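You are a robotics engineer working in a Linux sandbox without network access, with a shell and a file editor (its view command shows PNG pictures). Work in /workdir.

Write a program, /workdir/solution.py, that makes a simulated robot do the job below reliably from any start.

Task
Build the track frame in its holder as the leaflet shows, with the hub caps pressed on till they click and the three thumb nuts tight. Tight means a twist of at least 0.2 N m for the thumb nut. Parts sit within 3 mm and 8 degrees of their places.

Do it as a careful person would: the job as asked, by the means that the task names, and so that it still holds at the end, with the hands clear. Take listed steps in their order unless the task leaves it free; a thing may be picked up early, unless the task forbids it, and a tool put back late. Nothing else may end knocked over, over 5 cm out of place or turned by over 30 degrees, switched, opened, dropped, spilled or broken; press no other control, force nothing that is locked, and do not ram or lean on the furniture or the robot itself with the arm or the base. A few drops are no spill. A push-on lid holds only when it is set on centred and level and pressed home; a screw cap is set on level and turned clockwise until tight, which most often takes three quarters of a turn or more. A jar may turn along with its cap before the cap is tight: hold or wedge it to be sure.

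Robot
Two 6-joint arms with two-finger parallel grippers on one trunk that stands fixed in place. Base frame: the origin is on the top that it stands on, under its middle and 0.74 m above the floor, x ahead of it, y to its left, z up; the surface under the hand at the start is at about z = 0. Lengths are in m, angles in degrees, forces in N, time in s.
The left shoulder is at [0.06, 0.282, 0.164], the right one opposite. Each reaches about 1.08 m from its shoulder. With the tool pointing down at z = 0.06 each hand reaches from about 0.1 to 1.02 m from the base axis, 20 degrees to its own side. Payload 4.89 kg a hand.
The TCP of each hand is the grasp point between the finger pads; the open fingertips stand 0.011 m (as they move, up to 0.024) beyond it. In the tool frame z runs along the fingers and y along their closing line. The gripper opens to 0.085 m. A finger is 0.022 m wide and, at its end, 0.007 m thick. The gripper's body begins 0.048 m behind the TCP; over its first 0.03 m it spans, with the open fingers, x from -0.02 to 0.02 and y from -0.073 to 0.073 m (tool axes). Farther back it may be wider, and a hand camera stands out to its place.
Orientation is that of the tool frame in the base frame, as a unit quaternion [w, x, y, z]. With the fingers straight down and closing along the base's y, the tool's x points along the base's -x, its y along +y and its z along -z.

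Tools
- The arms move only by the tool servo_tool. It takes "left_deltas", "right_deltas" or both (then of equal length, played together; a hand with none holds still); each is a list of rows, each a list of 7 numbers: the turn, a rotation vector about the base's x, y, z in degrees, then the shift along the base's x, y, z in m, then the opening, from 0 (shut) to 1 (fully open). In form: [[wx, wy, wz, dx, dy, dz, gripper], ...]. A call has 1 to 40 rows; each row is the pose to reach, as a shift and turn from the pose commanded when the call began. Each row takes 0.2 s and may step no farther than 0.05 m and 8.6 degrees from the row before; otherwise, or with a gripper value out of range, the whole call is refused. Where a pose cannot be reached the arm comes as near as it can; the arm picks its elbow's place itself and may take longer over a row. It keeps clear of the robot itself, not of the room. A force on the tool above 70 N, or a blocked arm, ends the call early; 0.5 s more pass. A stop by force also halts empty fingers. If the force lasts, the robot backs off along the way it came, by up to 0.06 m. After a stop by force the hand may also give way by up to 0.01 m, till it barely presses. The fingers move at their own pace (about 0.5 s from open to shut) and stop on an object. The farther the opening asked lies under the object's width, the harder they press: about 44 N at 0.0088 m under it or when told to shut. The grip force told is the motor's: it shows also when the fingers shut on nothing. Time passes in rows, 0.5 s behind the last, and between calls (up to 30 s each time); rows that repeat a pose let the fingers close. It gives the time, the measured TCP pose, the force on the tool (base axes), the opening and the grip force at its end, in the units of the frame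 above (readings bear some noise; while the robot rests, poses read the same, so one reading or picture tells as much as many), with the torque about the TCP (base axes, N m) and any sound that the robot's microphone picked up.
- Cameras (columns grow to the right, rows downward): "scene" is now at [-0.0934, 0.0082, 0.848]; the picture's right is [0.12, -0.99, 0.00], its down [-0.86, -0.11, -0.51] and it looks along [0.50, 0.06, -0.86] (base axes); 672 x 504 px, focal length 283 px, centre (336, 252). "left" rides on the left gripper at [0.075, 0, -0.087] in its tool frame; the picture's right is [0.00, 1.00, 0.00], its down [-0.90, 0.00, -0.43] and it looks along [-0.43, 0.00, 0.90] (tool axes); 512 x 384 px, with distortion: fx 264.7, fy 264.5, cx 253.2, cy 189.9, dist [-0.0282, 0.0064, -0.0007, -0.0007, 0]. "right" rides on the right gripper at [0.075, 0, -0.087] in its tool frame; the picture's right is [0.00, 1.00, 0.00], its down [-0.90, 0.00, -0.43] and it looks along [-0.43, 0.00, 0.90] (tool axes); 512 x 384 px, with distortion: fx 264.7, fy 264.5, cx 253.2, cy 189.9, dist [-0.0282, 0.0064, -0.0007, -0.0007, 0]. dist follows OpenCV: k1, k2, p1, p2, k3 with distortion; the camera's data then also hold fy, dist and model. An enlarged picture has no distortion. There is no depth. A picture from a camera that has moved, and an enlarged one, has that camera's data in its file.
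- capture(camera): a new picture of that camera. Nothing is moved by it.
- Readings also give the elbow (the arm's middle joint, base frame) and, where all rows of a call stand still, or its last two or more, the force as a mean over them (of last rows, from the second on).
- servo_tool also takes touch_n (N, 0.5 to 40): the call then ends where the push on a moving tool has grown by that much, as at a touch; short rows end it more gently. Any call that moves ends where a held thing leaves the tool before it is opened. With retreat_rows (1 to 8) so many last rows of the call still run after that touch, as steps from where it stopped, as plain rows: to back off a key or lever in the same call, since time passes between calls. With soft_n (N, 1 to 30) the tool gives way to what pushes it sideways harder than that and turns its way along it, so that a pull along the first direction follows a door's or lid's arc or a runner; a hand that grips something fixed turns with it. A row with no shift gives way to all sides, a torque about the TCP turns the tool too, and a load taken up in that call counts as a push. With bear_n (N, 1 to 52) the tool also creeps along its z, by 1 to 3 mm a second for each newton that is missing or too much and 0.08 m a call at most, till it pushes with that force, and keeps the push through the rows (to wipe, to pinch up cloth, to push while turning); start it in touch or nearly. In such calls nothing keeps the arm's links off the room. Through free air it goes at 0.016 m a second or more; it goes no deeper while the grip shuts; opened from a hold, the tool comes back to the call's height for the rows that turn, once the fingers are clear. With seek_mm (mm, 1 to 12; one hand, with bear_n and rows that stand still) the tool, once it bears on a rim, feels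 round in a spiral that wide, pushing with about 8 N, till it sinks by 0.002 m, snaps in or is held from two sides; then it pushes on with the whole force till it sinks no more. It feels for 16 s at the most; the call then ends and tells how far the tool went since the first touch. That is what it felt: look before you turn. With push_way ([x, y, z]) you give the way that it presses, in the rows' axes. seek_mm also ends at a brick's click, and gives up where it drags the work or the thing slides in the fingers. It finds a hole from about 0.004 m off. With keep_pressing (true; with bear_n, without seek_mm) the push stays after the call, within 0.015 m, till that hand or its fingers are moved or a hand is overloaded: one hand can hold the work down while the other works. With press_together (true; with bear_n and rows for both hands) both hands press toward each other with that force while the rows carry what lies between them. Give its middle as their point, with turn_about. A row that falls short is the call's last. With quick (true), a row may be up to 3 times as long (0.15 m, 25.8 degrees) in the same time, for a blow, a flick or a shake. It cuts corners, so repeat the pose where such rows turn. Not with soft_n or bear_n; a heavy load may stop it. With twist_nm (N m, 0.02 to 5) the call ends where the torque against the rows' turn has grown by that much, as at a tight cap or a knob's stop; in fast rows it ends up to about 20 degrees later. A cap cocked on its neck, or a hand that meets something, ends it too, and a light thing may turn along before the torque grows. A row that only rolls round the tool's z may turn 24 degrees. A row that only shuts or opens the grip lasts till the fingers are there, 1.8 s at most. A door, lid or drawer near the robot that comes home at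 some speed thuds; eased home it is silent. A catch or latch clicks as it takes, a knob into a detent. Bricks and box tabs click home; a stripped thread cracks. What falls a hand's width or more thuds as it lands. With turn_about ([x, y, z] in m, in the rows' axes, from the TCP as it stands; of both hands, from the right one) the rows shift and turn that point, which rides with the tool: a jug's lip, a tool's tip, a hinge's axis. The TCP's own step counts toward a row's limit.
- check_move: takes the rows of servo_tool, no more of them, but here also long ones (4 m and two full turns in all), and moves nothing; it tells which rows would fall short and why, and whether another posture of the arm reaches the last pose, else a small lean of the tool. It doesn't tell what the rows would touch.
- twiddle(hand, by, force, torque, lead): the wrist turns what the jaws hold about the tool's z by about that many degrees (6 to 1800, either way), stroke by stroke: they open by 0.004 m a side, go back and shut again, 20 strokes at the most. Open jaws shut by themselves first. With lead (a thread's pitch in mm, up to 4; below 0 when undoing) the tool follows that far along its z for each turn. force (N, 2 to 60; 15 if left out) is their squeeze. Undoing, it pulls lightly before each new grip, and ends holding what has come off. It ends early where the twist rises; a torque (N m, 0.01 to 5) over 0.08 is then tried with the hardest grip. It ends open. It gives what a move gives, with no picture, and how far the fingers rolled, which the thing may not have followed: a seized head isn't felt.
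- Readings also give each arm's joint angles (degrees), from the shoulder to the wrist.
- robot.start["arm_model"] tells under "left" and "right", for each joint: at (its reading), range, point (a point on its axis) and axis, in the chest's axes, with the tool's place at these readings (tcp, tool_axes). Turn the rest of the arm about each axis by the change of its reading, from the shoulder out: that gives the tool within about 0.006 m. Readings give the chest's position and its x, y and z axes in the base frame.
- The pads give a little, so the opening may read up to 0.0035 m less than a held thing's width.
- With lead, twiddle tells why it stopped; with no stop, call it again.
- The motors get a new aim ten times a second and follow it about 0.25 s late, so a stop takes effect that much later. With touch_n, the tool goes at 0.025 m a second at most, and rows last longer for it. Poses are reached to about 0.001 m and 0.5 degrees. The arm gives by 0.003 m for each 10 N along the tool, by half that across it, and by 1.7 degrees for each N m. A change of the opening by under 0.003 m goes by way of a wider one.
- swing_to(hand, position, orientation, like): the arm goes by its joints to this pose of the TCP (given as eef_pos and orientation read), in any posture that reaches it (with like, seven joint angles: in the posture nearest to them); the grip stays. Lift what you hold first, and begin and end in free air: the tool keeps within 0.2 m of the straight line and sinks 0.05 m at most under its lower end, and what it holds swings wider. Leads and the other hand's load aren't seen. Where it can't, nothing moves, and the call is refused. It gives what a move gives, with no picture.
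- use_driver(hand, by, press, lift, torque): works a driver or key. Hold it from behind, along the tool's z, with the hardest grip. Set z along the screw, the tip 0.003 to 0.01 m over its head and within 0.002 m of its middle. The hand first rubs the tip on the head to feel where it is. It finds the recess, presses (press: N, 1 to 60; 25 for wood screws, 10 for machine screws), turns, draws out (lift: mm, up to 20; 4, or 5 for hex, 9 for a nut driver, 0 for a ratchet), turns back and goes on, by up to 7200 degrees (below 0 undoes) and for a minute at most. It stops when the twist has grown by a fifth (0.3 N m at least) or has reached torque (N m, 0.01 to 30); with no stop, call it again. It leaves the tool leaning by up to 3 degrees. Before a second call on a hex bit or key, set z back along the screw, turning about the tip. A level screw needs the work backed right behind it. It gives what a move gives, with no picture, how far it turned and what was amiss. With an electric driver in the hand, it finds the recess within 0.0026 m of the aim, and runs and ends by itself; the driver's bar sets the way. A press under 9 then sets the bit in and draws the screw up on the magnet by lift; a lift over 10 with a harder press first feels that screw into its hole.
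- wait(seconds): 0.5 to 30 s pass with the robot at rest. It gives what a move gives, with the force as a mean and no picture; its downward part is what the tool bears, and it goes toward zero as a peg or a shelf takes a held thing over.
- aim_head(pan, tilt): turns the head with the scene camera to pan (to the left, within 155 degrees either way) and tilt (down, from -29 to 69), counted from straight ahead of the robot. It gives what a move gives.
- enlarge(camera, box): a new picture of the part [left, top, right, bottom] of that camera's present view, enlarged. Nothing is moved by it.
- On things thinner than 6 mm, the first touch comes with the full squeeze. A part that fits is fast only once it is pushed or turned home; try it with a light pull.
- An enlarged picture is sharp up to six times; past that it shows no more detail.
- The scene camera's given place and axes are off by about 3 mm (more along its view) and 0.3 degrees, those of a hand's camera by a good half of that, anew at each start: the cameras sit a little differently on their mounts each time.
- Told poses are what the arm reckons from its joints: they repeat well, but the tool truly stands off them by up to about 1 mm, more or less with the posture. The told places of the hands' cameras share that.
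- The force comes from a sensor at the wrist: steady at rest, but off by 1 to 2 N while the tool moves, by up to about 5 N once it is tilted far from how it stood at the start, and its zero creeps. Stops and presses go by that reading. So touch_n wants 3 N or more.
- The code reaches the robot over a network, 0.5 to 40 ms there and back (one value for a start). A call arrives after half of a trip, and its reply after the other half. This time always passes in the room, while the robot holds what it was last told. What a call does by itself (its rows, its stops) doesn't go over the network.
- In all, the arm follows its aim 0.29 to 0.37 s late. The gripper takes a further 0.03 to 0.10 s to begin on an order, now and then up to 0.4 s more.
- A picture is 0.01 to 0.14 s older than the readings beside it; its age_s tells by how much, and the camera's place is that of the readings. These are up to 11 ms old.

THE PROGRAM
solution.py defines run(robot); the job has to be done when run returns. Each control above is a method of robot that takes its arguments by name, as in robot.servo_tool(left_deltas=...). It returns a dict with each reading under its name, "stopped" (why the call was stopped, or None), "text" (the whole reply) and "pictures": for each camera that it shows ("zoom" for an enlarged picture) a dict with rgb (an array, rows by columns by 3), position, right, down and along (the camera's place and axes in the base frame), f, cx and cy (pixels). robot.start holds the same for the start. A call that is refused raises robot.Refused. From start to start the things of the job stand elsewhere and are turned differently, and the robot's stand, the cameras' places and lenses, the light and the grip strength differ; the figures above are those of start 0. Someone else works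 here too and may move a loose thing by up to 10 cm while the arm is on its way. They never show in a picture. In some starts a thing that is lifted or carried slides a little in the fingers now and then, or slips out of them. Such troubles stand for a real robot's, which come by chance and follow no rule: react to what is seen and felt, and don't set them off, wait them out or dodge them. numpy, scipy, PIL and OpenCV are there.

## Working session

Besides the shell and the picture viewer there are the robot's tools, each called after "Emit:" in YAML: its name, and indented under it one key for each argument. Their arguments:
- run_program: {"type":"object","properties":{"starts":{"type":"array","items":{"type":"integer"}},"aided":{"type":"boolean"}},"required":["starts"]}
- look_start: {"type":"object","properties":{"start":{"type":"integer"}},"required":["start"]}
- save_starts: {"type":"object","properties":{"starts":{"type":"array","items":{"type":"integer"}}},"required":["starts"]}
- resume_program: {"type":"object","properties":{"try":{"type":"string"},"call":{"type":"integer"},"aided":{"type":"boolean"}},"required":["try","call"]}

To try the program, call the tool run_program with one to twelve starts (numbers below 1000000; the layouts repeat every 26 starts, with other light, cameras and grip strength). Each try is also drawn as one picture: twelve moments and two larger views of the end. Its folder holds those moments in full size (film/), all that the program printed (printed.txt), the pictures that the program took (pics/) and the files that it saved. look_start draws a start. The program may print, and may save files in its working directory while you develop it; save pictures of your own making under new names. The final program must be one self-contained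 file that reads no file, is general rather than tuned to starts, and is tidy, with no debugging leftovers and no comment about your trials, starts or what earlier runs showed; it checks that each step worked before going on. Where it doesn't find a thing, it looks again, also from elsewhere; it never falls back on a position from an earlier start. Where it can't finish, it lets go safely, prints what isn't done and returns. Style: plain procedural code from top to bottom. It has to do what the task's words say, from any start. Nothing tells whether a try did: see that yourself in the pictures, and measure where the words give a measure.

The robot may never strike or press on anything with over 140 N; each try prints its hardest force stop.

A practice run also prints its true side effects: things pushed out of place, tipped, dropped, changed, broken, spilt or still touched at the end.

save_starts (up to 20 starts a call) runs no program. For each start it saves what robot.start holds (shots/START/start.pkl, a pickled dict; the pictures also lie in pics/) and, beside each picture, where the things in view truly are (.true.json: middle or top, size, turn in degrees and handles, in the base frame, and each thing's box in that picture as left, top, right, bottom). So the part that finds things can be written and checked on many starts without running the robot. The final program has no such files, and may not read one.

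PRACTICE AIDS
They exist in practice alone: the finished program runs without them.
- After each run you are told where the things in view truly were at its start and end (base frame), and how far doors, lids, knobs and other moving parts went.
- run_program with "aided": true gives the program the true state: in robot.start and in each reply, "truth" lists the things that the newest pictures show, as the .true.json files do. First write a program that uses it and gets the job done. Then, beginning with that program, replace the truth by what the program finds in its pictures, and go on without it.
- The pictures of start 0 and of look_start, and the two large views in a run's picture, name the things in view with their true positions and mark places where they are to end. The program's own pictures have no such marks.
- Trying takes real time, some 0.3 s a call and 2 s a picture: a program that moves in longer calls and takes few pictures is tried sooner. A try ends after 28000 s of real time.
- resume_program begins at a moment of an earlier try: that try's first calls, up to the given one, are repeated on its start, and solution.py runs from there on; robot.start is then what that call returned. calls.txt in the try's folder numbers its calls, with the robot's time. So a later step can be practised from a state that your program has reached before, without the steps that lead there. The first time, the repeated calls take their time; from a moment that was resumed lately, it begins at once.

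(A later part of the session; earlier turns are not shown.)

```bash
cd /workdir/dev; cat p7_look.py p8_grasp.py
```

```text
# ---------------------------------------------------------------- looking

CAMERA_AT = np.array([0.075, 0, -0.087])
CAMERA_ALONG = unit((-0.43, 0, 0.9))


def as_view(picture):
    u, _, vt = np.linalg.svd(np.column_stack([picture[name] for name in ('right', 'down', 'along')]))
    view = dict(rgb=np.ascontiguousarray(picture['rgb']), eye=np.array(picture['position'], float), axes=u @ vt,
                f=picture['f'], centre=np.array([picture['cx'], picture['cy']]) - 0.5)
    if 'dist' in picture:
        lens, plain = (np.array([[view['f'], 0, view['centre'][0]], [0, fy, view['centre'][1]], [0, 0, 1]])
                       for fy in (picture['fy'], view['f']))
        view['rgb'] = cv2.undistort(view['rgb'], lens, np.array(picture['dist'], float), None, plain)
    return view


def hand_view(job, hand, position, axes):
    """The view that a hand's camera has at this pose of the tool, with a stale picture."""
    lens = job['lens'][hand]
    blocks = finger_boxes(float(reading(job, hand, 'finger_gap'))) + palm_boxes()[:1]
    return dict(lens, eye=position + axes @ lens['eye'], axes=axes @ lens['axes'],
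                blocks=[placed(box, position, axes) for box in blocks])


def look(job, camera, box=None):
    """A new view from a camera, of all that it sees or of a box in its picture."""
    if box is None:
        view = as_view(job['robot'].capture(camera=camera)['pictures'][camera])
    else:
        view = as_view(job['robot'].enlarge(camera=camera, box=[float(edge) for edge in box])['pictures']['zoom'])
    if camera == 'scene':
        return dict(view, eye=view['eye'] + job['mount'][camera])
    position, axes = measured(job, camera)
    return dict(view, eye=view['eye'] + axes @ job['mount'][camera], blocks=hand_view(job, camera, position, axes)['blocks'])


def look_at(job, hand, place, radius):
    """An enlarged view of a ball round this place."""
    view = hand_view(job, hand, *measured(job, hand))
    size = np.array(view['rgb'].shape[1::-1], float)
    half = size / size[1] * np.clip(view['f'] * radius / np.linalg.norm(place - view['eye']), size[1] / 12, size[1] / 2.1)
    middle = np.clip(project(view, place), half, size - half)
    return look(job, hand, (*(middle - half), *(middle + half)))


def hand_map(job, hand, tiles=1):
    """The map of what a hand's camera sees, from so many pictures each way."""
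    size = np.array(job['lens'][hand]['rgb'].shape[1::-1], float)
    boxes = [(*(size * 0.46 * corner), *(size * (0.46 * np.array(corner) + 0.54))) for corner in np.ndindex(2, 2)]
    return table_map([look(job, hand, box) for box in (boxes if tiles > 1 else [None])], robot_bodies(job, 0.003))


def scene_map(job, pan=0.0):
    """The map of what the head's camera sees, with both arms parked."""
    for hand in sorted(SIDE, key=lambda hand: hand != job['active']):
        park(job, hand)
    job['reply'] = job['robot'].aim_head(pan=pan, tilt=62)
    views = [look(job, 'scene')]
    size = np.array(views[0]['rgb'].shape[1::-1], float)
    for corner in [(u, v) for v in (-0.32, 0.06) for u in (-0.77, -0.26, 0.25)]:
        low = np.maximum(views[0]['centre'] + views[0]['f'] * np.array(corner), 0)
        views.append(look(job, 'scene', (*low, *np.minimum(low + views[0]['f'] * np.array((0.52, 0.39)), size))))
    return table_map(views, robot_bodies(job, 0.008))


def changes_since(job, chart):
    """Where the head's map differs from the last one in which all parts were known, but for what was fitted since."""
    if job['before'] is None:
        return None
    now, before = (np.log(cv2.GaussianBlur(rgb, (0, 0), 1.0).astype(np.float32) + 12) for rgb in (chart['rgb'], job['before']))
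    change = now - before
    change -= np.median(change[chart['table']][::9], 0)
    fitted = [part_points(part, 0.003) for part in job['parts'] if part.get('fitted') == 'new']
    return (np.abs(change).max(2) > 0.3) & uncovered(chart, fitted)


def survey(job):
    """Finds anew what stands on the table: with the head first, and with the hands where the head cannot see."""
    chart = scene_map(job)
    find_fixtures(job, chart)
    if not any(part['kind'] == 'plate' and part.get('fitted') for part in job['parts']):
        plate = find_plate(job, chart)
        job['parts'] = [part for part in job['parts'] if part['kind'] != 'plate'] + ([plate] if plate else [])
        if plate and job['before'] is None:
            job['rests'] = [placed(box, plate['middle'], plate['axes']) for box in RESTS]
    job['unseen'] = under(table_box(job), -0.03) & (MAP_X > 0.07) & (np.hypot(MAP_X - 0.06, np.abs(MAP_Y) - 0.42) > 0.09)
    for box in job['leaflet'] + [placed(HOLDER[0], *job['frame'])]:
        job['unseen'] &= ~under(box, 0.075 if box is job['leaflet'][0] else 0.01) if job['leaflet'] else ~under(box, 0.01)
    first = job['before'] is None
    update_parts(job, chart, changes_since(job, chart))
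    search(job)
    if first or not missing_kinds(job) and not any(on_holder(job, part) for part in loose_parts(job)):
        job['before'] = chart['rgb']
        for part in job['parts']:
            part['fitted'] = part.get('fitted') and 'old'


def on_holder(job, part):
    return (np.abs((part['middle'] - job['frame'][0]) @ job['frame'][1])[:2] < HOLDER[0][2][:2]).all()


def in_sight(job, hand, pose, points, margin):
    """Which of the points the hand's camera would see from this pose."""
    view = hand_view(job, hand, pose[:3], tool_axes(*pose[3:]))
    seen = inside(view, project(view, points), 25) & ((points - view['eye']) @ view['axes'][:, 2] > 0)
    seen &= np.linalg.norm((points - view['eye'])[:, :2], axis=1) < 1.2 * view['eye'][2]
    for middle, axes, half in view['blocks'] + job['leaflet'][:1] + HEAD_POST:
        seen &= ~hidden_by_box(view['eye'], points, (middle, axes, half + margin / 2))
    along = points + np.linspace(0, 0.7, 8)[:, None, None] * (view['eye'] - points)
    for link in arm_links(hand, pose)[:4] + arm_links(OTHER[hand], PARKED[OTHER[hand]])[:4]:
        seen &= (from_link(along, link) > margin).all(0)
    return seen


def go_to_see(job, hands, place, distance, points=None, unlike=None):
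    """Takes one of the hands to where its camera sees the place and most of the points, from another side than
    the eye unlike. Returns that hand, or None."""
    yaws, tilts = (grid.ravel() for grid in np.meshgrid(np.arange(-180.0, 180, 30), (-30.0, -15, 0, 20, 38, 54)))
    choices = []
    for hand, far in ((hand, far) for hand in hands for far in (distance, 1.35 * distance)):
        poses = np.column_stack([place - tool_axes(yaws, tilts) @ (CAMERA_AT + far * CAMERA_ALONG), yaws, tilts])
        for pose in poses[(room_at(job, hand, poses) > 0.012) & (poses[:, 2] > 0.065)]:
            seen = in_sight(job, hand, pose, np.vstack([place, place if points is None else points]), 0.016)
            back = tool_axes(*pose[3:]) @ -CAMERA_ALONG
            worth = seen.mean() + 0.3 * back[2] - far - 0.0005 * abs(wrap(pose[3] - aimed(job, hand)[3]))
            if unlike is not None:
                worth += min(angle_between(back, unit(unlike - place)), 45) / 60
            if seen[0]:
                choices.append((worth + 0.05 * (hand == job['active']), hand, pose))
    for _, hand, pose in sorted(choices, key=lambda choice: -choice[0])[:4]:
        if go(job, hand, pose) is None:
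            return hand
    return None


def search(job):
    """Looks with the hands, at what has not been seen and at doubtful parts, till no part is missing."""
    from_frame = np.hypot(MAP_X - job['frame'][0][0], MAP_Y - job['frame'][0][1])
    for _ in range(16):
        depth = cv2.distanceTransform(job['unseen'].view(np.uint8), cv2.DIST_L2, 5)
        doubtful = [part for part in loose_parts(job) if not part['sure'] and not part.get('examined')]
        if not [kind for kind in missing_kinds(job) if kind != 'plate'] or depth.max() < 6 and not doubtful:
            return
        if doubtful and (depth.max() < 24 or any(on_holder(job, part) for part in doubtful)):
            part = max(doubtful, key=lambda other: on_holder(job, other))
            hand = go_to_see(job, SIDE, part['middle'], 0.19)
            part['examined'] = True
            if hand:
                examine(job, hand, part)
            continue
        spot = np.unravel_index((np.minimum(depth, 45) - 60 * from_frame - 99 * (depth < 5)).argmax(), MAP_SIZE)
        place, away = np.array([MAP_X[spot], MAP_Y[spot], MAP_Z]), np.hypot(MAP_X - MAP_X[spot], MAP_Y - MAP_Y[spot])
        near = (job['unseen'] & (away < 0.25))[::20, ::20]
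        points = np.column_stack([MAP_X[::20, ::20][near], MAP_Y[::20, ::20][near], np.full(near.sum(), MAP_Z)])
        hand = go_to_see(job, SIDE, place, 0.27, points)
        if hand:
            update_parts(job, hand_map(job, hand, 2))
        job['unseen'] &= away > 0.035


def fit_standing(job, views, part, kind):
    """The fit of a part of this kind that stands upright at about the part's place."""
    shape, pixel = PARTS[kind], project(views[0], part['middle'])
    grounds = {ground_under(job, part['middle'] + 0.014 * heading(yaw)) for yaw in (0, 90, 180, 270)}
    fits = []
    for ground in grounds:
        start = onto_level(views[0], pixel, ground + shape['height'] / 2 * MM)
        start, _ = best_place(views, shape, start, np.eye(3), LEVEL * 0.018, 0.0006)
        fits.append(fit_body(views, shape, start, np.eye(3), np.diag((0.001, 0.001, 0.0003)), LEVEL * 0.7))
    return dict(max(fits, key=lambda fit: fit['share']), kind=kind, axes=np.eye(3))


def fit_any_way(views, middle, kinds, span):
    """The best fit of a round part of one of these kinds, however it lies, from views of two sides."""
    heights = np.linspace(-1, 1, 130)
    axes = list(np.sqrt(1 - heights ** 2)[:, None] * np.array([heading(137.5 * k) for k in range(130)]) + heights[:, None] * UP)
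    axes += [heading(yaw) for yaw in range(0, 360, 12)]
    fits = []
    for kind in kinds:
        tries = [(*best_place(views, PARTS[kind], middle, axes_along(axis), np.eye(3) * span, span / 14), axes_along(axis))
                 for axis in axes if axis[2] >= 0 or not PARTS[kind]['either_way']]
        for start, _, own in sorted(tries, key=lambda found: -found[1])[:6]:
            fit = fit_body(views, PARTS[kind], start, own, np.eye(3) * 0.002, own.T[:2] * 10, (2.0, 1.5, 1.0, 0.7, 0.5, 0.35, 0.3))
            fits.append(dict(fit, kind=kind))
    best = max(fits, key=lambda fit: fit['share'] - 4 / np.sqrt(fit['count'] + 1))
    axis = best['axes'][:, 2] * (np.sign(best['axes'][2, 2] + 1e-9) if PARTS[best['kind']]['either_way'] else 1)
    return dict(best, axes=axes_along(axis))


def fit_plate(job, hand, plate):
    """The plate's place from its holes, on its rests or off them."""
    views = [look(job, hand), look_at(job, hand, plate['middle'], 0.07)]
    fits = []
    for level in (plate['middle'][2], 0.003, 0.009, 0.015):
        start = onto_level(views[0], project(views[0], plate['middle']), level)
        start, _ = best_place(views[:1], PARTS['plate'], start, plate['axes'], LEVEL * 0.014, 0.0008)
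        fits.append(fit_body(views, PARTS['plate'], start, plate['axes'], np.eye(3) * 0.003, np.eye(3) * 2,
                             (3.0, 2.0, 1.5, 1.0, 0.7, 0.5, 0.35)))
    return dict(max(fits, key=lambda fit: fit['share']), kind='plate')


def examine(job, hand, part):
    """Takes a close look at a loose part and at what stands round it. Returns whether the part is there."""
    if part['kind'] == 'plate':
        fit = fit_plate(job, hand, part)
    else:
        views = [look_at(job, hand, part['middle'], PARTS[part['kind']]['radius'] * MM + 0.024)]
        fit = fit_standing(job, views, part, part['kind'])
    good = fit['share'] > 0.72 and fit['count'] > 60 or part['kind'] == 'plate' and fit['share'] > 0.5
    if good:
        part.update(middle=fit['middle'], axes=fit['axes'])
    part.update(sure=good, examined=False)
    update_parts(job, hand_map(job, hand), keep=part if good else None)
    if not good and part['kind'] != 'plate' and any(part is other for other in job['parts']):
        kinds = next(kinds for kinds in COLOURED.values() if part['kind'] in kinds)
        views = [look_at(job, hand, part['middle'], PARTS[part['kind']]['radius'] * MM + 0.024)]
        second = go_to_see(job, [hand], part['middle'], 0.19, unlike=views[0]['eye'])
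        if second:
            views.append(look_at(job, hand, part['middle'], PARTS[part['kind']]['radius'] * MM + 0.024))
        kinds = [kind for kind in kinds if sum(other['kind'] == kind and bool(other.get('fitted')) for other in job['parts'])
                 < sum(step[0] == kind for step in STEPS)]
        fit = fit_any_way(views, part['middle'], kinds, 0.016) if kinds else dict(share=0)
        good = fit['share'] > 0.55
        if good:
            part.update(kind=fit['kind'], middle=fit['middle'], axes=fit['axes'])
    part.update(sure=good, examined=True)
    if not good or any(other.get('fitted') and other['kind'] == part['kind'] != 'plate'
                       and np.linalg.norm(other['middle'] - part['middle']) < 0.008 for other in job['parts']):
        forget(job, part)
        job['lost'] = True
        return False
    return True


def calibrate(job, hand):
    """Looks at the frame's pins from three sides: that tells where the frame is and how the camera sits."""
    seen, yaws, tools = [], [], []
    for yaw in (-90.0, 0.0, 90.0, 45.0, -45.0, 135.0, -135.0):
        if len(seen) == 3 or go(job, hand, np.array([*frame_point(job, (0, 0), 115), yaw, 0])):
            continue
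        wide, close = look(job, hand), look_at(job, hand, frame_point(job, (0, 0), 52), 0.055)
        middle, _ = best_place([wide], PINS, *job['frame'], LEVEL * 0.016, 0.0007)
        fit = fit_body([wide], PINS, middle, job['frame'][1], np.eye(3) * 0.003, [UP * 2], (3.0, 2.0, 1.5, 1.0, 0.7, 0.5))
        fit = fit_body([close], PINS, fit['middle'], fit['axes'], np.eye(3) * 0.002, (), (0.7, 0.5, 0.35, 0.3))
        if fit['share'] > 0.5:
            seen.append(fit['middle'])
            yaws.append(yaw_of(fit['axes'] @ job['frame'][1].T))
            tools.append(measured(job, hand)[1])
    if len(seen) < 2:
        return False
    rows = np.vstack([np.hstack([LEVEL.T, -axes]) for axes in tools])
    solution = np.linalg.lstsq(rows, np.concatenate(seen), rcond=None)[0]
    job['frame'] = np.array([*solution[:2], 0]), turn(UP, np.mean(yaws)) @ job['frame'][1]
    job['mount'][hand] = job['mount'][hand] + solution[2:]
    return True

# ---------------------------------------------------------------- picking up and setting down
# A held part has its 'grip' (middle and axes in the tool's frame), the fingers' 'gap' and its 'points'.

TILTS = (-35.0, 55.0)
LOOK_BACK = 0.07


def upright_tilt(axis):
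    """The tilt of the tool at which an axis, given in the tool's frame, points up."""
    return float(np.degrees(np.arctan2(axis[0], -axis[2])))


def possible_tilt(tilt):
    return TILTS[0] - 5 < wrap(tilt) < TILTS[1] + 5


def grasp_choices(part):
    """Ways to grasp a part, as rows of the pose, the part's width, the opening and a cost.

    Best is a grasp along the part's axis. Next comes one from which it can be set down upright, then lying.
    """
    shape, plate, rows = PARTS[part['kind']], part['kind'] == 'plate', []
    half = (shape['height'] - shape['tip']) / 2 * MM
    for axis in [part['axes'][:, 2] * sign for sign in (1, -1) if sign == 1 or shape['either_way'] and part['axes'][2, 2] < 0.3]:
        centre = part['middle'] + axis * shape['tip'] / 2 * MM
        own = yaw_of(part['axes']) + 90 if plate else np.degrees(np.arctan2(axis[1], axis[0]))
        for yaw in np.concatenate([[own, own + 180], [] if plate else np.arange(-180.0, 180, 10)]):
            ahead, aside, up = axis @ turn(UP, yaw)
            lean = np.degrees(np.arctan2(ahead, up))
            if abs(aside) > (0.35 if plate else 0.14) or abs(aside) > 0.03 and abs(up) < 0.8:
                continue
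            for tilt in {float(np.clip(np.round(lean, 1), *TILTS)), -35.0, -24.0, -12.0, 0.0, 12.0, 24.0, 35.0, 45.0, 55.0}:
                left = wrap(tilt - lean)
                cost = (0 if abs(left) < 2 else 1 + abs(left) / 100 if possible_tilt(left)
                        else 2.5 if possible_tilt(left + 90) or possible_tilt(left - 90) else 3.5)
                if plate and abs(left) > 25:
                    continue
                for off, more in ((22, 0), (-22, 0.02)) if plate else ((0, 0), (4, 0.2), (-4, 0.2), (8, 0.35), (-8, 0.35)):
                    for depth, worse in ((half, 0), (0.6 * half, 0.2), (0.2 * half, 0.4), (-0.1 * half, 0.6))[:3 + plate]:
                        rows.append((*centre, yaw, tilt, off * MM, depth, shape['grip'] * MM, cost + more + worse + 2 * abs(aside)))
    if not plate and abs(part['axes'][2, 2]) < 0.2:
        own = np.degrees(np.arctan2(part['axes'][1, 2], part['axes'][0, 2]))
        rows += [(*part['middle'], own + yaw, tilt, 0, 0.6 * shape['radius'] * MM, shape['height'] * MM, 3 + abs(tilt) / 100)
                 for yaw in (90, -90) for tilt in (0, -20, 20, 35)]
    if not rows:
        return np.zeros((0, 8))
    rows = np.array(rows)
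    beyond = np.array([tip_beyond(width) for width in rows[:, 7]]) - rows[:, 6]
    axes = tool_axes(rows[:, 3], rows[:, 4])
    rows[:, :3] -= axes[:, :, 0] * rows[:, 5:6] + axes[:, :, 2] * beyond[:, None]
    tips = rows[:, 2] + axes[:, 2, 2] * (beyond + rows[:, 6]) - 0.011 * np.abs(axes[:, 2, 0])
    rows = rows[tips > 0.001]
    return np.vstack([np.column_stack([rows[:, :5], rows[:, 7], rows[:, 7] + play, rows[:, 8] + worse])
                      for play, worse in ((0.016, 0), (0.007, 0.25))])


def best_grasps(job, part):
    """A few grasps that have room, the best first: (cost, hand, pose, width, opening)."""
    choices, found = grasp_choices(part), []
    for cost in np.unique(np.round(choices[:, 7], 1)):
        if found and cost > min(grasp[0] for grasp in found):
            break
        level = choices[np.round(choices[:, 7], 1) == cost]
        for hand, (width, gap) in ((hand, pair) for hand in SIDE for pair in np.unique(level[:, 5:7], axis=0)):
            rows = level[(level[:, 5] == width) & (level[:, 6] == gap)]
            room = room_at(job, hand, rows[:, :5], gap, part)
            for back, opening, less in ((0, width, 0), (0.03, gap, 0), (LOOK_BACK, gap, 0.006)):
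                rows, room = rows[room > 0.0012], room[room > 0.0012]
                if len(rows):
                    room = np.minimum(room, room_at(job, hand, backed(rows[:, :5], back), opening, part) - less)
            far = np.linalg.norm(part['middle'] - base_of(hand)) + 0.8 * part.get('tried by', []).count(hand)
            for row, free in zip(rows[room > 0.0012], room[room > 0.0012]):
                effort = 0.06 * (hand != job['active']) + max(far - 0.55, 0) + 0.0006 * abs(wrap(row[3] - aimed(job, hand)[3]))
                found.append((row[7] + 60 * max(0.008 - free, 0) + effort, hand, row[:5], width, gap))
    found.sort(key=lambda grasp: grasp[0])
    few = []
    for grasp in found:
        if len(few) < 4 and all(grasp[1] != other[1] or np.abs(wrap(grasp[2] - other[2])[3:]).max() > 25 for other in few):
            few.append(grasp)
    return few


def reach_over(job, part):
    """Takes a hand to a little short of its grasp on the part. Returns the hand, the grasp's pose and width, or None."""
    for _, hand, pose, width, gap in best_grasps(job, part):
        job['gap'][hand] = gap
        if go(job, hand, backed(pose, LOOK_BACK)) is None:
            return hand, pose, width
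    return None


def hold(job, hand, part, middle, axes):
    """Notes where the part sits in the hand."""
    position, tool = measured(job, hand)
    part.update(middle=middle, axes=axes, grip=((middle - position) @ tool, tool.T @ axes))
    part.update(gap=float(reading(job, hand, 'finger_gap')), points=(part_points(part) - position) @ tool)
    job['load'][hand] = part


def still_held(job, hand):
    """Whether the hand still has its load. If not, the part has to be found again."""
    part = job['load'][hand]
    if part and ('left the tool' in (job['reply']['stopped'] or '') or reading(job, hand, 'finger_gap') < 0.45 * part['gap']):
        job['load'][hand], job['lost'] = None, True
        job['gap'][hand] = float(reading(job, hand, 'finger_gap')) + 0.004
        forget(job, part)
    return job['load'][hand] is not None


def pick_up(job, part):
    """Looks at the part from close by, grasps it and lifts it. Returns the hand that holds it, or None."""
    kind, ready = part['kind'], reach_over(job, part)
    hand = ready[0] if ready else go_to_see(job, SIDE, part['middle'], 0.19)
    if hand is None or not examine(job, hand, part) or part['kind'] != kind:
        return None
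    ready = reach_over(job, part)
    if ready is None:
        return None
    hand, pose, width = ready
    drive(job, hand, line(aimed(job, hand), backed(pose, 0.035)))
    drive(job, hand, line(aimed(job, hand), pose, 0.005), touch_n=7)
    opening = job['gap'][hand]
    if np.linalg.norm(measured(job, hand)[0] - pose[:3]) < 0.003 and -0.009 < set_gap(job, hand, 0) - width < 0.004:
        position, tool = measured(job, hand)
        axes = part['axes']
        if kind != 'plate' and abs(axes[:, 2] @ tool[:, 1]) < 0.7:
            axis = unit(axes[:, 2] - tool[:, 1] * (axes[:, 2] @ tool[:, 1]))
            flip = PARTS[kind]['either_way'] and not possible_tilt(upright_tilt(axis @ tool))
            axes = axes_along(-axis if flip else axis)
        hold(job, hand, part, part['middle'] - tool[:, 1] * ((part['middle'] - position) @ tool[:, 1]), axes)
        shift(job, hand, UP * 0.012)
        return hand if still_held(job, hand) else None
    set_gap(job, hand, opening)
    drive(job, hand, line(aimed(job, hand), backed(pose, LOOK_BACK), 0.02))
    part.update(sure=False, examined=False)
    return None


def let_go(job, hand, play, back=0.06):
    """Opens the hand by play and draws it back along the fingers. Returns the part that it held."""
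    part = job['load'][hand]
    position, tool = measured(job, hand)
    part.update(middle=position + tool @ part['grip'][0], axes=tool @ part['grip'][1], examined=False)
    set_gap(job, hand, part['gap'] + play)
    job['load'][hand] = None
    poses = line(aimed(job, hand), backed(aimed(job, hand), back), 0.02)
    drive(job, hand, np.vstack([poses, poses[-1]]))
    mend_aim(job, hand)
    return part


def free_spots(job, hand, radius):
    """Places on the bare table within easy reach of the hand, those with room and near the hand first."""
    x, y = MAP_X[::20, ::20], MAP_Y[::20, ::20]
    far = np.hypot(x - base_of(hand)[0], y - base_of(hand)[1])
    good = (under(table_box(job), -0.08) & ~job['unseen'])[::20, ::20] & (far > 0.32) & (far < 0.68) & (x > 0.18)
    good &= np.hypot(x - base_of(OTHER[hand])[0], y - base_of(OTHER[hand])[1]) > 0.3
    spots = np.column_stack([x[good], y[good], np.zeros(good.sum())])
    solids = fixed_solids(job) + [part_solid(part) for part in job['parts'] if part is not job['load'][hand]]
    room = np.min([from_solid(spots, solid) for solid in solids], 0) - radius
    cost = np.linalg.norm(spots - aimed(job, hand)[:3], axis=1) + 12 * np.maximum(0.055 - room, 0)
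    return spots[room > 0.012][np.argsort(cost[room > 0.012])]


def set_down(job, hand):
    """Sets the held part on a free spot: upright if the wrist can turn it so, else on its side."""
    part = job['load'][hand]
    shape, axis = PARTS[part['kind']], part['grip'][1][:, 2]
    ways = [upright_tilt(axis) + more for more in ((0, 180, 90, -90) if shape['either_way'] else (0, 90, -90, 180))]
    tilt = 0.0 if abs(axis[1]) > 0.7 else next(float(np.clip(wrap(way), *TILTS)) for way in ways if possible_tilt(way))
    yaws = aimed(job, hand)[3] + np.array((0, 30, -30, 60, -60, 90, -90, 120, -120, 150, -150, 180.0))
    axes = tool_axes(yaws, np.full(len(yaws), tilt))
    height = max(-(part['points'] @ axes[0][2]).min(), 0.001 - (tool_points(part['gap'])[0] @ axes[0][2]).min())
    for spot in free_spots(job, hand, shape.get('radius', 112) * MM)[:60:2]:
        poses = np.column_stack([(spot - axes @ part['grip'][0])[:, :2], np.full(len(yaws), height), yaws, np.full(len(yaws), tilt)])
        room = np.min([room_at(job, hand, moved(poses, UP * 0.002), part['gap'] + 0.014), room_at(job, hand, moved(poses, UP * 0.02)),
                       room_at(job, hand, backed(poses, 0.06), part['gap'] + 0.014)], 0)
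        for pose in poses[room > 0.008][:1]:
            stopped = go(job, hand, moved(pose, UP * 0.02))
            if not stopped:
                drive(job, hand, line(aimed(job, hand), moved(pose, -UP * 0.001), 0.003), touch_n=4)
            if not still_held(job, hand):
                return
            if not stopped:
                let_go(job, hand, 0.014)
                return
```

```bash
cd /workdir/dev; cat p9_fit.py zz_debug.py mk.sh
```

```text
# ---------------------------------------------------------------- fitting the parts

HOVER, NUT_RESTS = 0.069, 57


def held_foot(part):
    """The held part's foot in the tool's frame."""
    middle, axes = part['grip']
    return middle - axes[:, 2] * PARTS[part['kind']]['height'] / 2 * MM


def foot_now(job, hand):
    position, tool = measured(job, hand)
    return position + tool @ held_foot(job['load'][hand])


def held_straight(part):
    axis = part['grip'][1][:, 2]
    return abs(axis[1]) < 0.1 and abs(upright_tilt(axis)) < (26 if part['kind'] == 'plate' else 10)


def standing_at(part, foot, yaws):
    """The poses, one for each yaw, that stand the held part upright with its foot at this place."""
    yaws = np.asarray(yaws, float)
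    tilts = np.full(yaws.shape, upright_tilt(part['grip'][1][:, 2]))
    return np.concatenate([foot - tool_axes(yaws, tilts) @ held_foot(part), np.stack([yaws, tilts], -1)], -1)


def fitting_yaw(job, hand, foot, frame_axes):
    """The yaw at which to fit the held part, and how far the fingers may then open; None if there is no room."""
    part = job['load'][hand]
    spin = yaw_of(frame_axes) - yaw_of(tool_axes(0.0, upright_tilt(part['grip'][1][:, 2])) @ part['grip'][1])
    facing = posture(hand, standing_at(part, foot, [0.0]))['facing'][0]
    yaws = {'plate': [spin], 'sprocket': spin + np.arange(0, 360, 60), 'nut': [facing + 150]}.get(part['kind'], np.arange(0, 360, 7.5))
    poses, best = standing_at(part, foot, wrap(np.array(yaws))), None
    for play in (0.010, 0.0055):
        room = np.min([room_at(job, hand, backed(poses, back), part['gap'] + play) for back in (0, 0.025, 0.06)], 0)
        worth = np.minimum(room, 0.004) + 0.2 * play - 6e-6 * np.abs(wrap(poses[:, 3] - aimed(job, hand)[3]))
        if room[worth.argmax()] > -0.001 and (best is None or worth.max() > best[0]):
            best = worth.max(), poses[worth.argmax(), 3], play
    return best and best[1:]


def see_load(job, hand):
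    """Measures how the part sits in the hand, where it may have slid. Returns whether it was made out."""
    part = job['load'][hand]
    shape, (position, tool) = PARTS[part['kind']], measured(job, hand)
    middle, axes = position + tool @ part['grip'][0], tool @ part['grip'][1]
    if part['kind'] == 'plate':
        views, turns = [look(job, hand), look_at(job, hand, middle, 0.05)], tool.T * ((1,), (2,), (1,))
    else:
        views, turns = [look_at(job, hand, middle, shape['radius'] * MM + 0.012)], tool.T[:2] * ((0.7,), (3,))
    shifts = tool.T * ((0.001,), (0.0005,), (0.0015,))
    start, _ = best_place(views, shape, middle, axes, tool.T[:2] * ((0.003,), (0.001,)), 0.0003)
    fit = fit_body(views, shape, start, axes, shifts, turns)
    if fit['share'] < 0.7:
        tries = [(*best_place(views, shape, middle, own, tool.T * ((0.012,), (0.001,), (0.012,)), 0.0005), own)
                 for own in (turn(tool[:, 1], lean) @ axes for lean in range(-40, 41, 4))]
        fits = [fit_body(views, shape, start, own, shifts, turns) for start, _, own in sorted(tries, key=lambda found: -found[1])[:4]]
        fit = max([dict(fit, share=fit['share'] + 0.05)] + fits, key=lambda found: found['share'])
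    if part['kind'] == 'sprocket':
        fits = [fit_body(views, HEX_BORE, fit['middle'], fit['axes'] @ turn(UP, spin), shifts * 0.2, [fit['axes'][:, 2] * 6])
                for spin in range(0, 60, 6)]
        fit = dict(fit, axes=max(fits, key=lambda found: found['share'])['axes'])
    if fit['share'] > 0.45:
        hold(job, hand, part, fit['middle'], fit['axes'])
    return fit['share'] > 0.45


def see_pins(job, hand, pin):
    """The frame's place and axes as this hand sees them by the pin, or by all pins for the plate."""
    origin, axes = job['frame']
    if pin in PIN_TOPS:
        top = frame_point(job, pin, PIN_TOPS[pin])
        views = [look_at(job, hand, top, 0.012)]
        start, _ = best_place(views, PIN, top, axes, LEVEL * 0.002, 0.0002)
        fit = fit_body(views, PIN, start, axes, LEVEL * 0.001, (), (0.5, 0.35, 0.3))
        fit['middle'] = fit['middle'] - top + origin
    else:
        views = [look(job, hand), look_at(job, hand, frame_point(job, (0, 0), 52), 0.06)]
        for view in views:
            view['blocks'] = view['blocks'] + [part_solid(job['load'][hand])]
        fit = fit_body(views, PINS, origin, axes, LEVEL * 0.001, [UP * 0.3], (1.5, 1.0, 0.7, 0.5, 0.35))
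    return (fit['middle'], fit['axes']) if fit['share'] > 0.5 else (origin, axes)


def lower_onto(job, hand, place, yaw, top, seat):
    """Slides the held part down its pin, feeling for the hole where it misses. Returns whether it got down."""
    part = job['load'][hand]
    kind, wheel = part['kind'], part['kind'] in ('idler', 'sprocket')
    above, entered, home = (standing_at(part, place + UP * z * MM, yaw) for z in (top + 2.5, max(39 if wheel else top - 3, seat), seat - 2))
    level = standing_at(part, place + UP * HOVER, yaw)
    for leg in (line(aimed(job, hand), level, 0.02), line(level, above, 0.02)):
        if drive(job, hand, leg):
            return False
        mend_aim(job, hand)
    if kind == 'plate':
        entered = standing_at(part, place + UP * 0.047, yaw)
    drive(job, hand, np.vstack([line(above, entered, 0.0012), line(entered, home, 0.004)]), touch_n=8 if kind == 'nut' else 14)
    for attempt in range(4):
        if not still_held(job, hand):
            return False
        foot = foot_now(job, hand)
        if foot[2] < (seat + (1.7 if kind == 'nut' else 2.5)) * MM or attempt == 3:
            break
        if kind == 'sprocket' and foot[2] < 0.044 and attempt != 1:
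            sweeps = np.concatenate([np.arange(0, 12, 1.5), np.arange(12, -12, -1.5), np.arange(-12, 1, 1.5)]) * (1 + attempt)
            for some in np.array_split(sweeps, 8):
                drive(job, hand, standing_at(part, foot_now(job, hand), yaw + some), bear_n=8)
                if foot_now(job, hand)[2] < foot[2] - 0.002:
                    break
        drive(job, hand, [aimed(job, hand)] * 2, bear_n=10, seek_mm=4)
    return foot[2] < (seat + (1.7 if kind == 'nut' else 2.5)) * MM and np.linalg.norm((foot - place)[:2]) < 0.005


def is_seated(job, hand, part, place, seat):
    """Looks whether the part that was just let go sits at its height on its pin."""
    shape = PARTS[part['kind']]
    middle = place + UP * (seat + shape['height'] / 2) * MM
    axes = job['frame'][1]
    views = [look_at(job, hand, middle, shape.get('radius', 70) * MM + 0.012)]
    start, _ = best_place(views, shape, middle, axes, np.diag((0.0006, 0.0006, 0.002)), 0.0003)
    fit = fit_body(views, shape, start, axes, np.diag((0.0004, 0.0004, 0.002)), np.eye(3) * 0.5 if part['kind'] == 'plate' else ())
    part.update(middle=middle, axes=axes)
    if fit['share'] > 0.5 and abs(fit['middle'][2] - middle[2]) < 0.0022:
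        return True
    if part['kind'] == 'plate':
        fit = fit_plate(job, hand, part)
    else:
        if go_to_see(job, [hand], middle, 0.19, unlike=views[0]['eye']):
            views.append(look_at(job, hand, middle, shape['radius'] * MM + 0.024))
        fit = fit_any_way(views, middle + UP * 0.008, [part['kind']], 0.016)
    if fit['share'] > 0.45 and np.linalg.norm(fit['middle'] - middle) < 0.0028 and angle_between(fit['axes'][:, 2], UP) < 7:
        return True
    part.update(middle=fit['middle'], axes=fit['axes'])
    return False


def heard(job, sound):
    return sound in job['reply']['text'].lower()


def press_cap(job, hand, cap):
    """Presses the cap home with the shut fingers. Returns whether it clicked."""
    top = cap['middle'] + UP * PARTS['cap']['height'] / 2 * MM
    pose = np.array([*(top + UP * tip_beyond(0)), aimed(job, hand)[3], 0])
    job['gap'][hand] = 0
    if go(job, hand, moved(pose, UP * 0.012)):
        return False
    drive(job, hand, line(aimed(job, hand), moved(pose, -UP * 0.004), 0.003), touch_n=5)
    clicked = heard(job, 'click')
    for force in (20, 35, 50):
        if not clicked:
            drive(job, hand, [aimed(job, hand)] * 5, bear_n=force)
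            clicked = heard(job, 'click')
    drive(job, hand, line(aimed(job, hand), moved(pose, UP * 0.045), 0.02))
    return clicked


def rolled(pose, degrees, step, sink=0.0):
    """Poses that roll the hand clockwise about its fingers, and sink as a thread does."""
    count = int(np.ceil(abs(degrees) / step))
    return pose + np.arange(1, count + 1)[:, None] / count * np.array([0, 0, -sink, -degrees, 0])


def screw_down(job, hand):
    """Runs the held nut down its stud stroke by stroke and tightens it. Returns whether it is tight."""
    nut, foot, yaw = job['load'][hand], foot_now(job, hand), aimed(job, hand)[3]
    first = standing_at(nut, foot, yaw - np.linspace(8, 296, 37))
    drive(job, hand, moved(first, -UP * np.linspace(0.0003, 0.0012, 37)[:, None]), twist_nm=0.15)
    if not still_held(job, hand):
        return False
    start = np.array([*foot_now(job, hand)[:2], 0.057 + tip_beyond(nut['gap']), yaw, 0])
    let_go(job, hand, 0.008, 0.0)
    snug = tight = 0
    for _ in range(24):
        set_gap(job, hand, 0.034)
        drive(job, hand, line(aimed(job, hand), np.array([*start[:3], aimed(job, hand)[3], 0])))
        back = (yaw - aimed(job, hand)[3]) % 360
        if 5 < back < 340:
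            drive(job, hand, rolled(aimed(job, hand), -back, 23))
        mend_aim(job, hand)
        if tight == 2 or set_gap(job, hand, 0 if snug else 0.023) < 0.0235 + 0.001 * (not snug):
            break
        if snug:
            stopped = drive(job, hand, rolled(aimed(job, hand), 120, 3, 0.0003), twist_nm=0.35)
            turned = wrap(yaw - aimed(job, hand)[3])
            tight = (2 if tight and turned < 20 else 1) if stopped and 'torque' in stopped else 0
        else:
            snug = bool(drive(job, hand, rolled(aimed(job, hand), 299, 23, 0.0008), twist_nm=0.12))
    set_gap(job, hand, 0.036)
    drive(job, hand, np.vstack([line(aimed(job, hand), backed(aimed(job, hand), 0.05), 0.02), backed(aimed(job, hand), 0.05)]))
    return tight == 2


def fit_on(job, hand, pin, seat):
    """Takes the held part to its pin and fits it. Returns whether it is in place; the hand may still hold it if not."""
    part = job['load'][hand]
    kind, frame = part['kind'], job['frame']
    if not held_straight(part):
        return False
    part['tried by'] = part.get('tried by', []) + [hand]
    for _ in range(3):
        place = frame_point(job, pin, 0)
        way = fitting_yaw(job, hand, place + UP * seat * MM, frame[1])
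        if way is None:
            return False
        aside = frame[1][:, 0] * 0.058 if kind == 'plate' else heading(way[0]) * (PARTS[kind]['radius'] + 4) * MM
        stopped = go(job, hand, standing_at(part, place + aside + UP * HOVER, way[0]))
        if not still_held(job, hand) or stopped or not see_load(job, hand):
            return False
        frame = see_pins(job, hand, pin)
        place = frame[0] + frame[1] @ np.array([*pin, 0]) * MM
        exact = fitting_yaw(job, hand, place + UP * seat * MM, frame[1])
        if exact is None or not held_straight(part):
            return False
        if abs(wrap(exact[0] - way[0])) > 40:
            continue
        if lower_onto(job, hand, place, exact[0], PIN_TOPS.get(pin, 60), NUT_RESTS if kind == 'nut' else seat):
            break
        if still_held(job, hand):
            shift(job, hand, UP * max(HOVER - foot_now(job, hand)[2], 0.002), 0.008)
        if not still_held(job, hand):
            return False
    else:
        return False
    done = screw_down(job, hand) if kind == 'nut' else bool(let_go(job, hand, exact[1]))
    if not any(part is other for other in job['parts']) or not is_seated(job, hand, part, place, seat):
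        return False
    if kind == 'cap':
        done = press_cap(job, hand, part)
    part['fitted'] = 'new'
    part['done'] = done
    return True


# ---------------------------------------------------------------- the job

def next_part(job, kind):
    """The loose part of this kind to take next: one that has strayed onto the holder, else one with a good grasp."""
    choices = []
    for part in loose_parts(job):
        if part['kind'] == kind:
            grasps = best_grasps(job, part)
            cost = grasps[0][0] if grasps else 6
            choices.append((cost + 0.7 * (not part['sure']) + 2 * part.get('failures', 0) - 5 * on_holder(job, part), part))
    return min(choices, key=lambda choice: choice[0], default=(0, None))[1]


def do_step(job, kind, pin, seat):
    """Fits a part of this kind on its pin, whatever it takes to find it and stand it up. Returns whether it did."""
    fruitless = 0
    for _ in range(14):
        if job['lost'] and missing_kinds(job):
            survey(job)
        job['lost'] = False
        part = next_part(job, kind)
        if part is None:
            fruitless += 1
            if fruitless > 2:
                return False
            survey(job)
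            continue
        hand = pick_up(job, part)
        if hand is None:
            part['failures'] = part.get('failures', 0) + 1
        elif fit_on(job, hand, pin, seat):
            return True
        elif job['load'][hand]:
            set_down(job, hand)
            if job['load'][hand]:
                return False
    return False


def get_bearings(job):
    """Finds the frame, and by its pins how the three cameras sit. Returns whether that worked."""
    for pan in (0.0, 12.0, -12.0):
        chart = scene_map(job, pan)
        job['frame'] = seen = find_frame(chart)
        if seen is not None:
            find_fixtures(job, chart)
            if all(calibrate(job, hand) or calibrate(job, hand) for hand in SIDE):
                job['mount']['scene'] = job['frame'][0] - seen[0]
                return True
    return False


def new_job(robot):
    job = dict(robot=robot, reply=robot.start, aim={}, readings={}, lens={}, active='left', lost=False,
               gap=dict.fromkeys(SIDE, FULL_GAP), load=dict.fromkeys(SIDE), mount={name: np.zeros(3) for name in (*SIDE, 'scene')},
               frame=None, room=STAND, leaflet=[], board=[], rests=[], parts=[], before=None)
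    for hand in SIDE:
        lose_aim(job, hand)
        view, (position, tool) = as_view(robot.start['pictures'][hand]), measured(job, hand)
        job['lens'][hand] = dict(view, eye=(view['eye'] - position) @ tool, axes=tool.T @ view['axes'])
    return job


def run(robot):
    job, left = new_job(robot), list(STEPS)
    try:
        if get_bearings(job):
            survey(job)
            while left and do_step(job, *left[0]):
                if left.pop(0)[0] == 'plate':
                    survey(job)
    except robot.Refused as refusal:
        print('The robot refused a move:', refusal)
    for hand in sorted(SIDE, key=lambda hand: hand != job['active']):
        if still_held(job, hand):
            set_down(job, hand)
        park(job, hand)
    faults = [f'{kind} at {pin} not fitted' for kind, pin, _ in left]
    faults += [f"a {part['kind']} is not fast" for part in job['parts'] if part.get('fitted') and not part['done']]
    print('Not done: ' + '; '.join(faults) if faults else 'The track frame is built.')


# ======== development only ========
import pickle, time, traceback
_LOG=open('log.txt','w'); _REC=[]; _J={}
def _say(*a):
    j=_J.get('job'); t=j['reply'].get('clock',0) if j else 0
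    print('%6.1f'%t,'#%d'%len(_REC),*a,file=_LOG,flush=True)
def _mm(v): return np.round(np.asarray(v,float)*1000,1).tolist()
def _p(part): return '%s%s%s'%(part['kind'],_mm(part['middle']),'' if part['axes'][2,2]>.997 else np.round(part['axes'][:,2],2).tolist())+('' if part.get('sure',1) else '?')
def _wrap(name,show):
    f=globals()[name]
    def g(*a,**k):
        t=time.process_time(); r=f(*a,**k)
        try:
            s=show(r,*a,**k)
            if s is not None: _say(name,s,'cpu%.1f'%(time.process_time()-t) if time.process_time()-t>3 else '')
        except Exception as e: _say(name,'showfail',repr(e))
        return r
    globals()[name]=g
class _Robot:
    def __init__(s,r): s._r=r; s.start=r.start; s.Refused=r.Refused
    def __getattr__(s,name):
        f=getattr(s._r,name)
        def g(**k):
            r=f(**k); q={x:y for x,y in r.items() if x not in('pictures','arm_model')}
            q['pictures']={c:{x:y for x,y in p.items() if x!='rgb'} for c,p in r.get('pictures',{}).items()}
            _REC.append((name,k,q))
            tail=r.get('text','').partition('head pan')[2][20:]
            if name=='servo_tool' and any(w in r.get('text','').lower() for w in ('sound','click','thud','crack','heard')): _say('SOUND',repr(tail[:200]),[x for x in r if not x.startswith(('left','right','chest'))])
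            return r
        return g
def _drv(r,job,hand,poses,**o):
    if r or o: return '%s %s %s F%s M%s g%.1f %s %s'%(hand[0],o,_mm(measured(job,hand)[0]),reading(job,hand,'force').tolist(),reading(job,hand,'moment').tolist(),1e3*reading(job,hand,'finger_gap'),'foot%s'%_mm(foot_now(job,hand)-job['frame'][0]) if job['load'][hand] else 'yaw%.0f'%aimed(job,hand)[3],(r or '')[:90])
_wrap('drive',_drv)
_wrap('travel',lambda r,job,hand,goal:'%s %s %s'%(hand[0],np.round(goal,3).tolist(),r) if r else None)
_wrap('calibrate',lambda r,job,hand:'%s %s mount%s frame%s yaw%.2f'%(hand,r,_mm(job['mount'][hand]),_mm(job['frame'][0]),yaw_of(job['frame'][1])))
_wrap('survey',lambda r,job:'missing%s '%missing_kinds(job)+' '.join(_p(p) for p in loose_parts(job)))
_wrap('go_to_see',lambda r,job,hands,place,*a,**k:'%s %s %s'%(r,_mm(place),r and np.round(aimed(job,r),2).tolist()))
_wrap('update_parts',lambda r,job,*a,**k:'n%d missing%s unsure %s'%(len(job['parts']),missing_kinds(job),[_p(p) for p in loose_parts(job) if not p['sure']]) if missing_kinds(job) or len(job['parts'])!=18 else None)
_wrap('fit_standing',lambda r,job,views,part,kind:'%s share%.2f n%d moved%s'%(_p(r),r['share'],r['count'],_mm(r['middle']-part['middle'])))
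_wrap('fit_any_way',lambda r,*a:'%s share%.2f n%d'%(_p(r),r['share'],r['count']))
_wrap('fit_plate',lambda r,*a:'%s yaw%.2f share%.2f n%d'%(_p(r),yaw_of(r['axes']),r['share'],r['count']))
_wrap('reach_over',lambda r,job,part:'%s %s'%(_p(part),r and (r[0],np.round(r[1],3).tolist(),round(job['gap'][r[0]],3))))
_wrap('pick_up',lambda r,job,part:'%s %s %s'%(part['kind'],r,r and (_mm(part['grip'][0]),'gap%.1f'%(part['gap']*1e3))))
_LAST={}
_fb=fit_body
def fit_body(*a,**k):
    _LAST['fit']=r=_fb(*a,**k); return r
_wrap('see_load',lambda r,job,hand:'%s grip%s axis%s share%.2f gap%.1f'%(r,_mm(job['load'][hand]['grip'][0]),np.round(np.degrees(job['load'][hand]['grip'][1][:2,2]),1).tolist(),_LAST['fit']['share'],1e3*job['load'][hand]['gap']))
_wrap('see_pins',lambda r,job,hand,pin:'%s d%s yaw%.2f share%.2f n%d'%(pin,_mm(r[0]-job['frame'][0]),yaw_of(r[1]),_LAST['fit']['share'],_LAST['fit']['count']))
_wrap('fitting_yaw',lambda r,*a:'None' if r is None else None)
_wrap('is_seated',lambda r,job,hand,part,place,seat:'%s d%s share%.2f'%(r,_mm(_LAST['fit']['middle']-place-UP*(seat+PARTS[part['kind']]['height']/2)*MM),_LAST['fit']['share']))
_wrap('press_cap',lambda r,*a:str(r)); _wrap('screw_down',lambda r,*a:str(r)); _wrap('set_down',lambda r,job,hand:str(job['load'][hand] is None))
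_wrap('do_step',lambda r,job,*a:'%s %s ================'%(a,r))
_nj=new_job
def new_job(robot):
    _J['job']=j=_nj(robot); return j
_run=run
def run(robot):
    try: _run(_Robot(robot))
    except Exception:
        _say(traceback.format_exc()); print(traceback.format_exc()[-600:])
    finally:
        s=dict(robot.start); pickle.dump((s,_REC),open('rec.pkl','wb'))
#!/bin/sh
cd /workdir/dev
if [ "$1" = final ]; then cat p[0-9]*_*.py > ../solution.py; else cat p[0-9]*_*.py zz_debug.py $1 > ../solution.py; fi
python3 -m py_compile ../solution.py && wc -l ../solution.py
```

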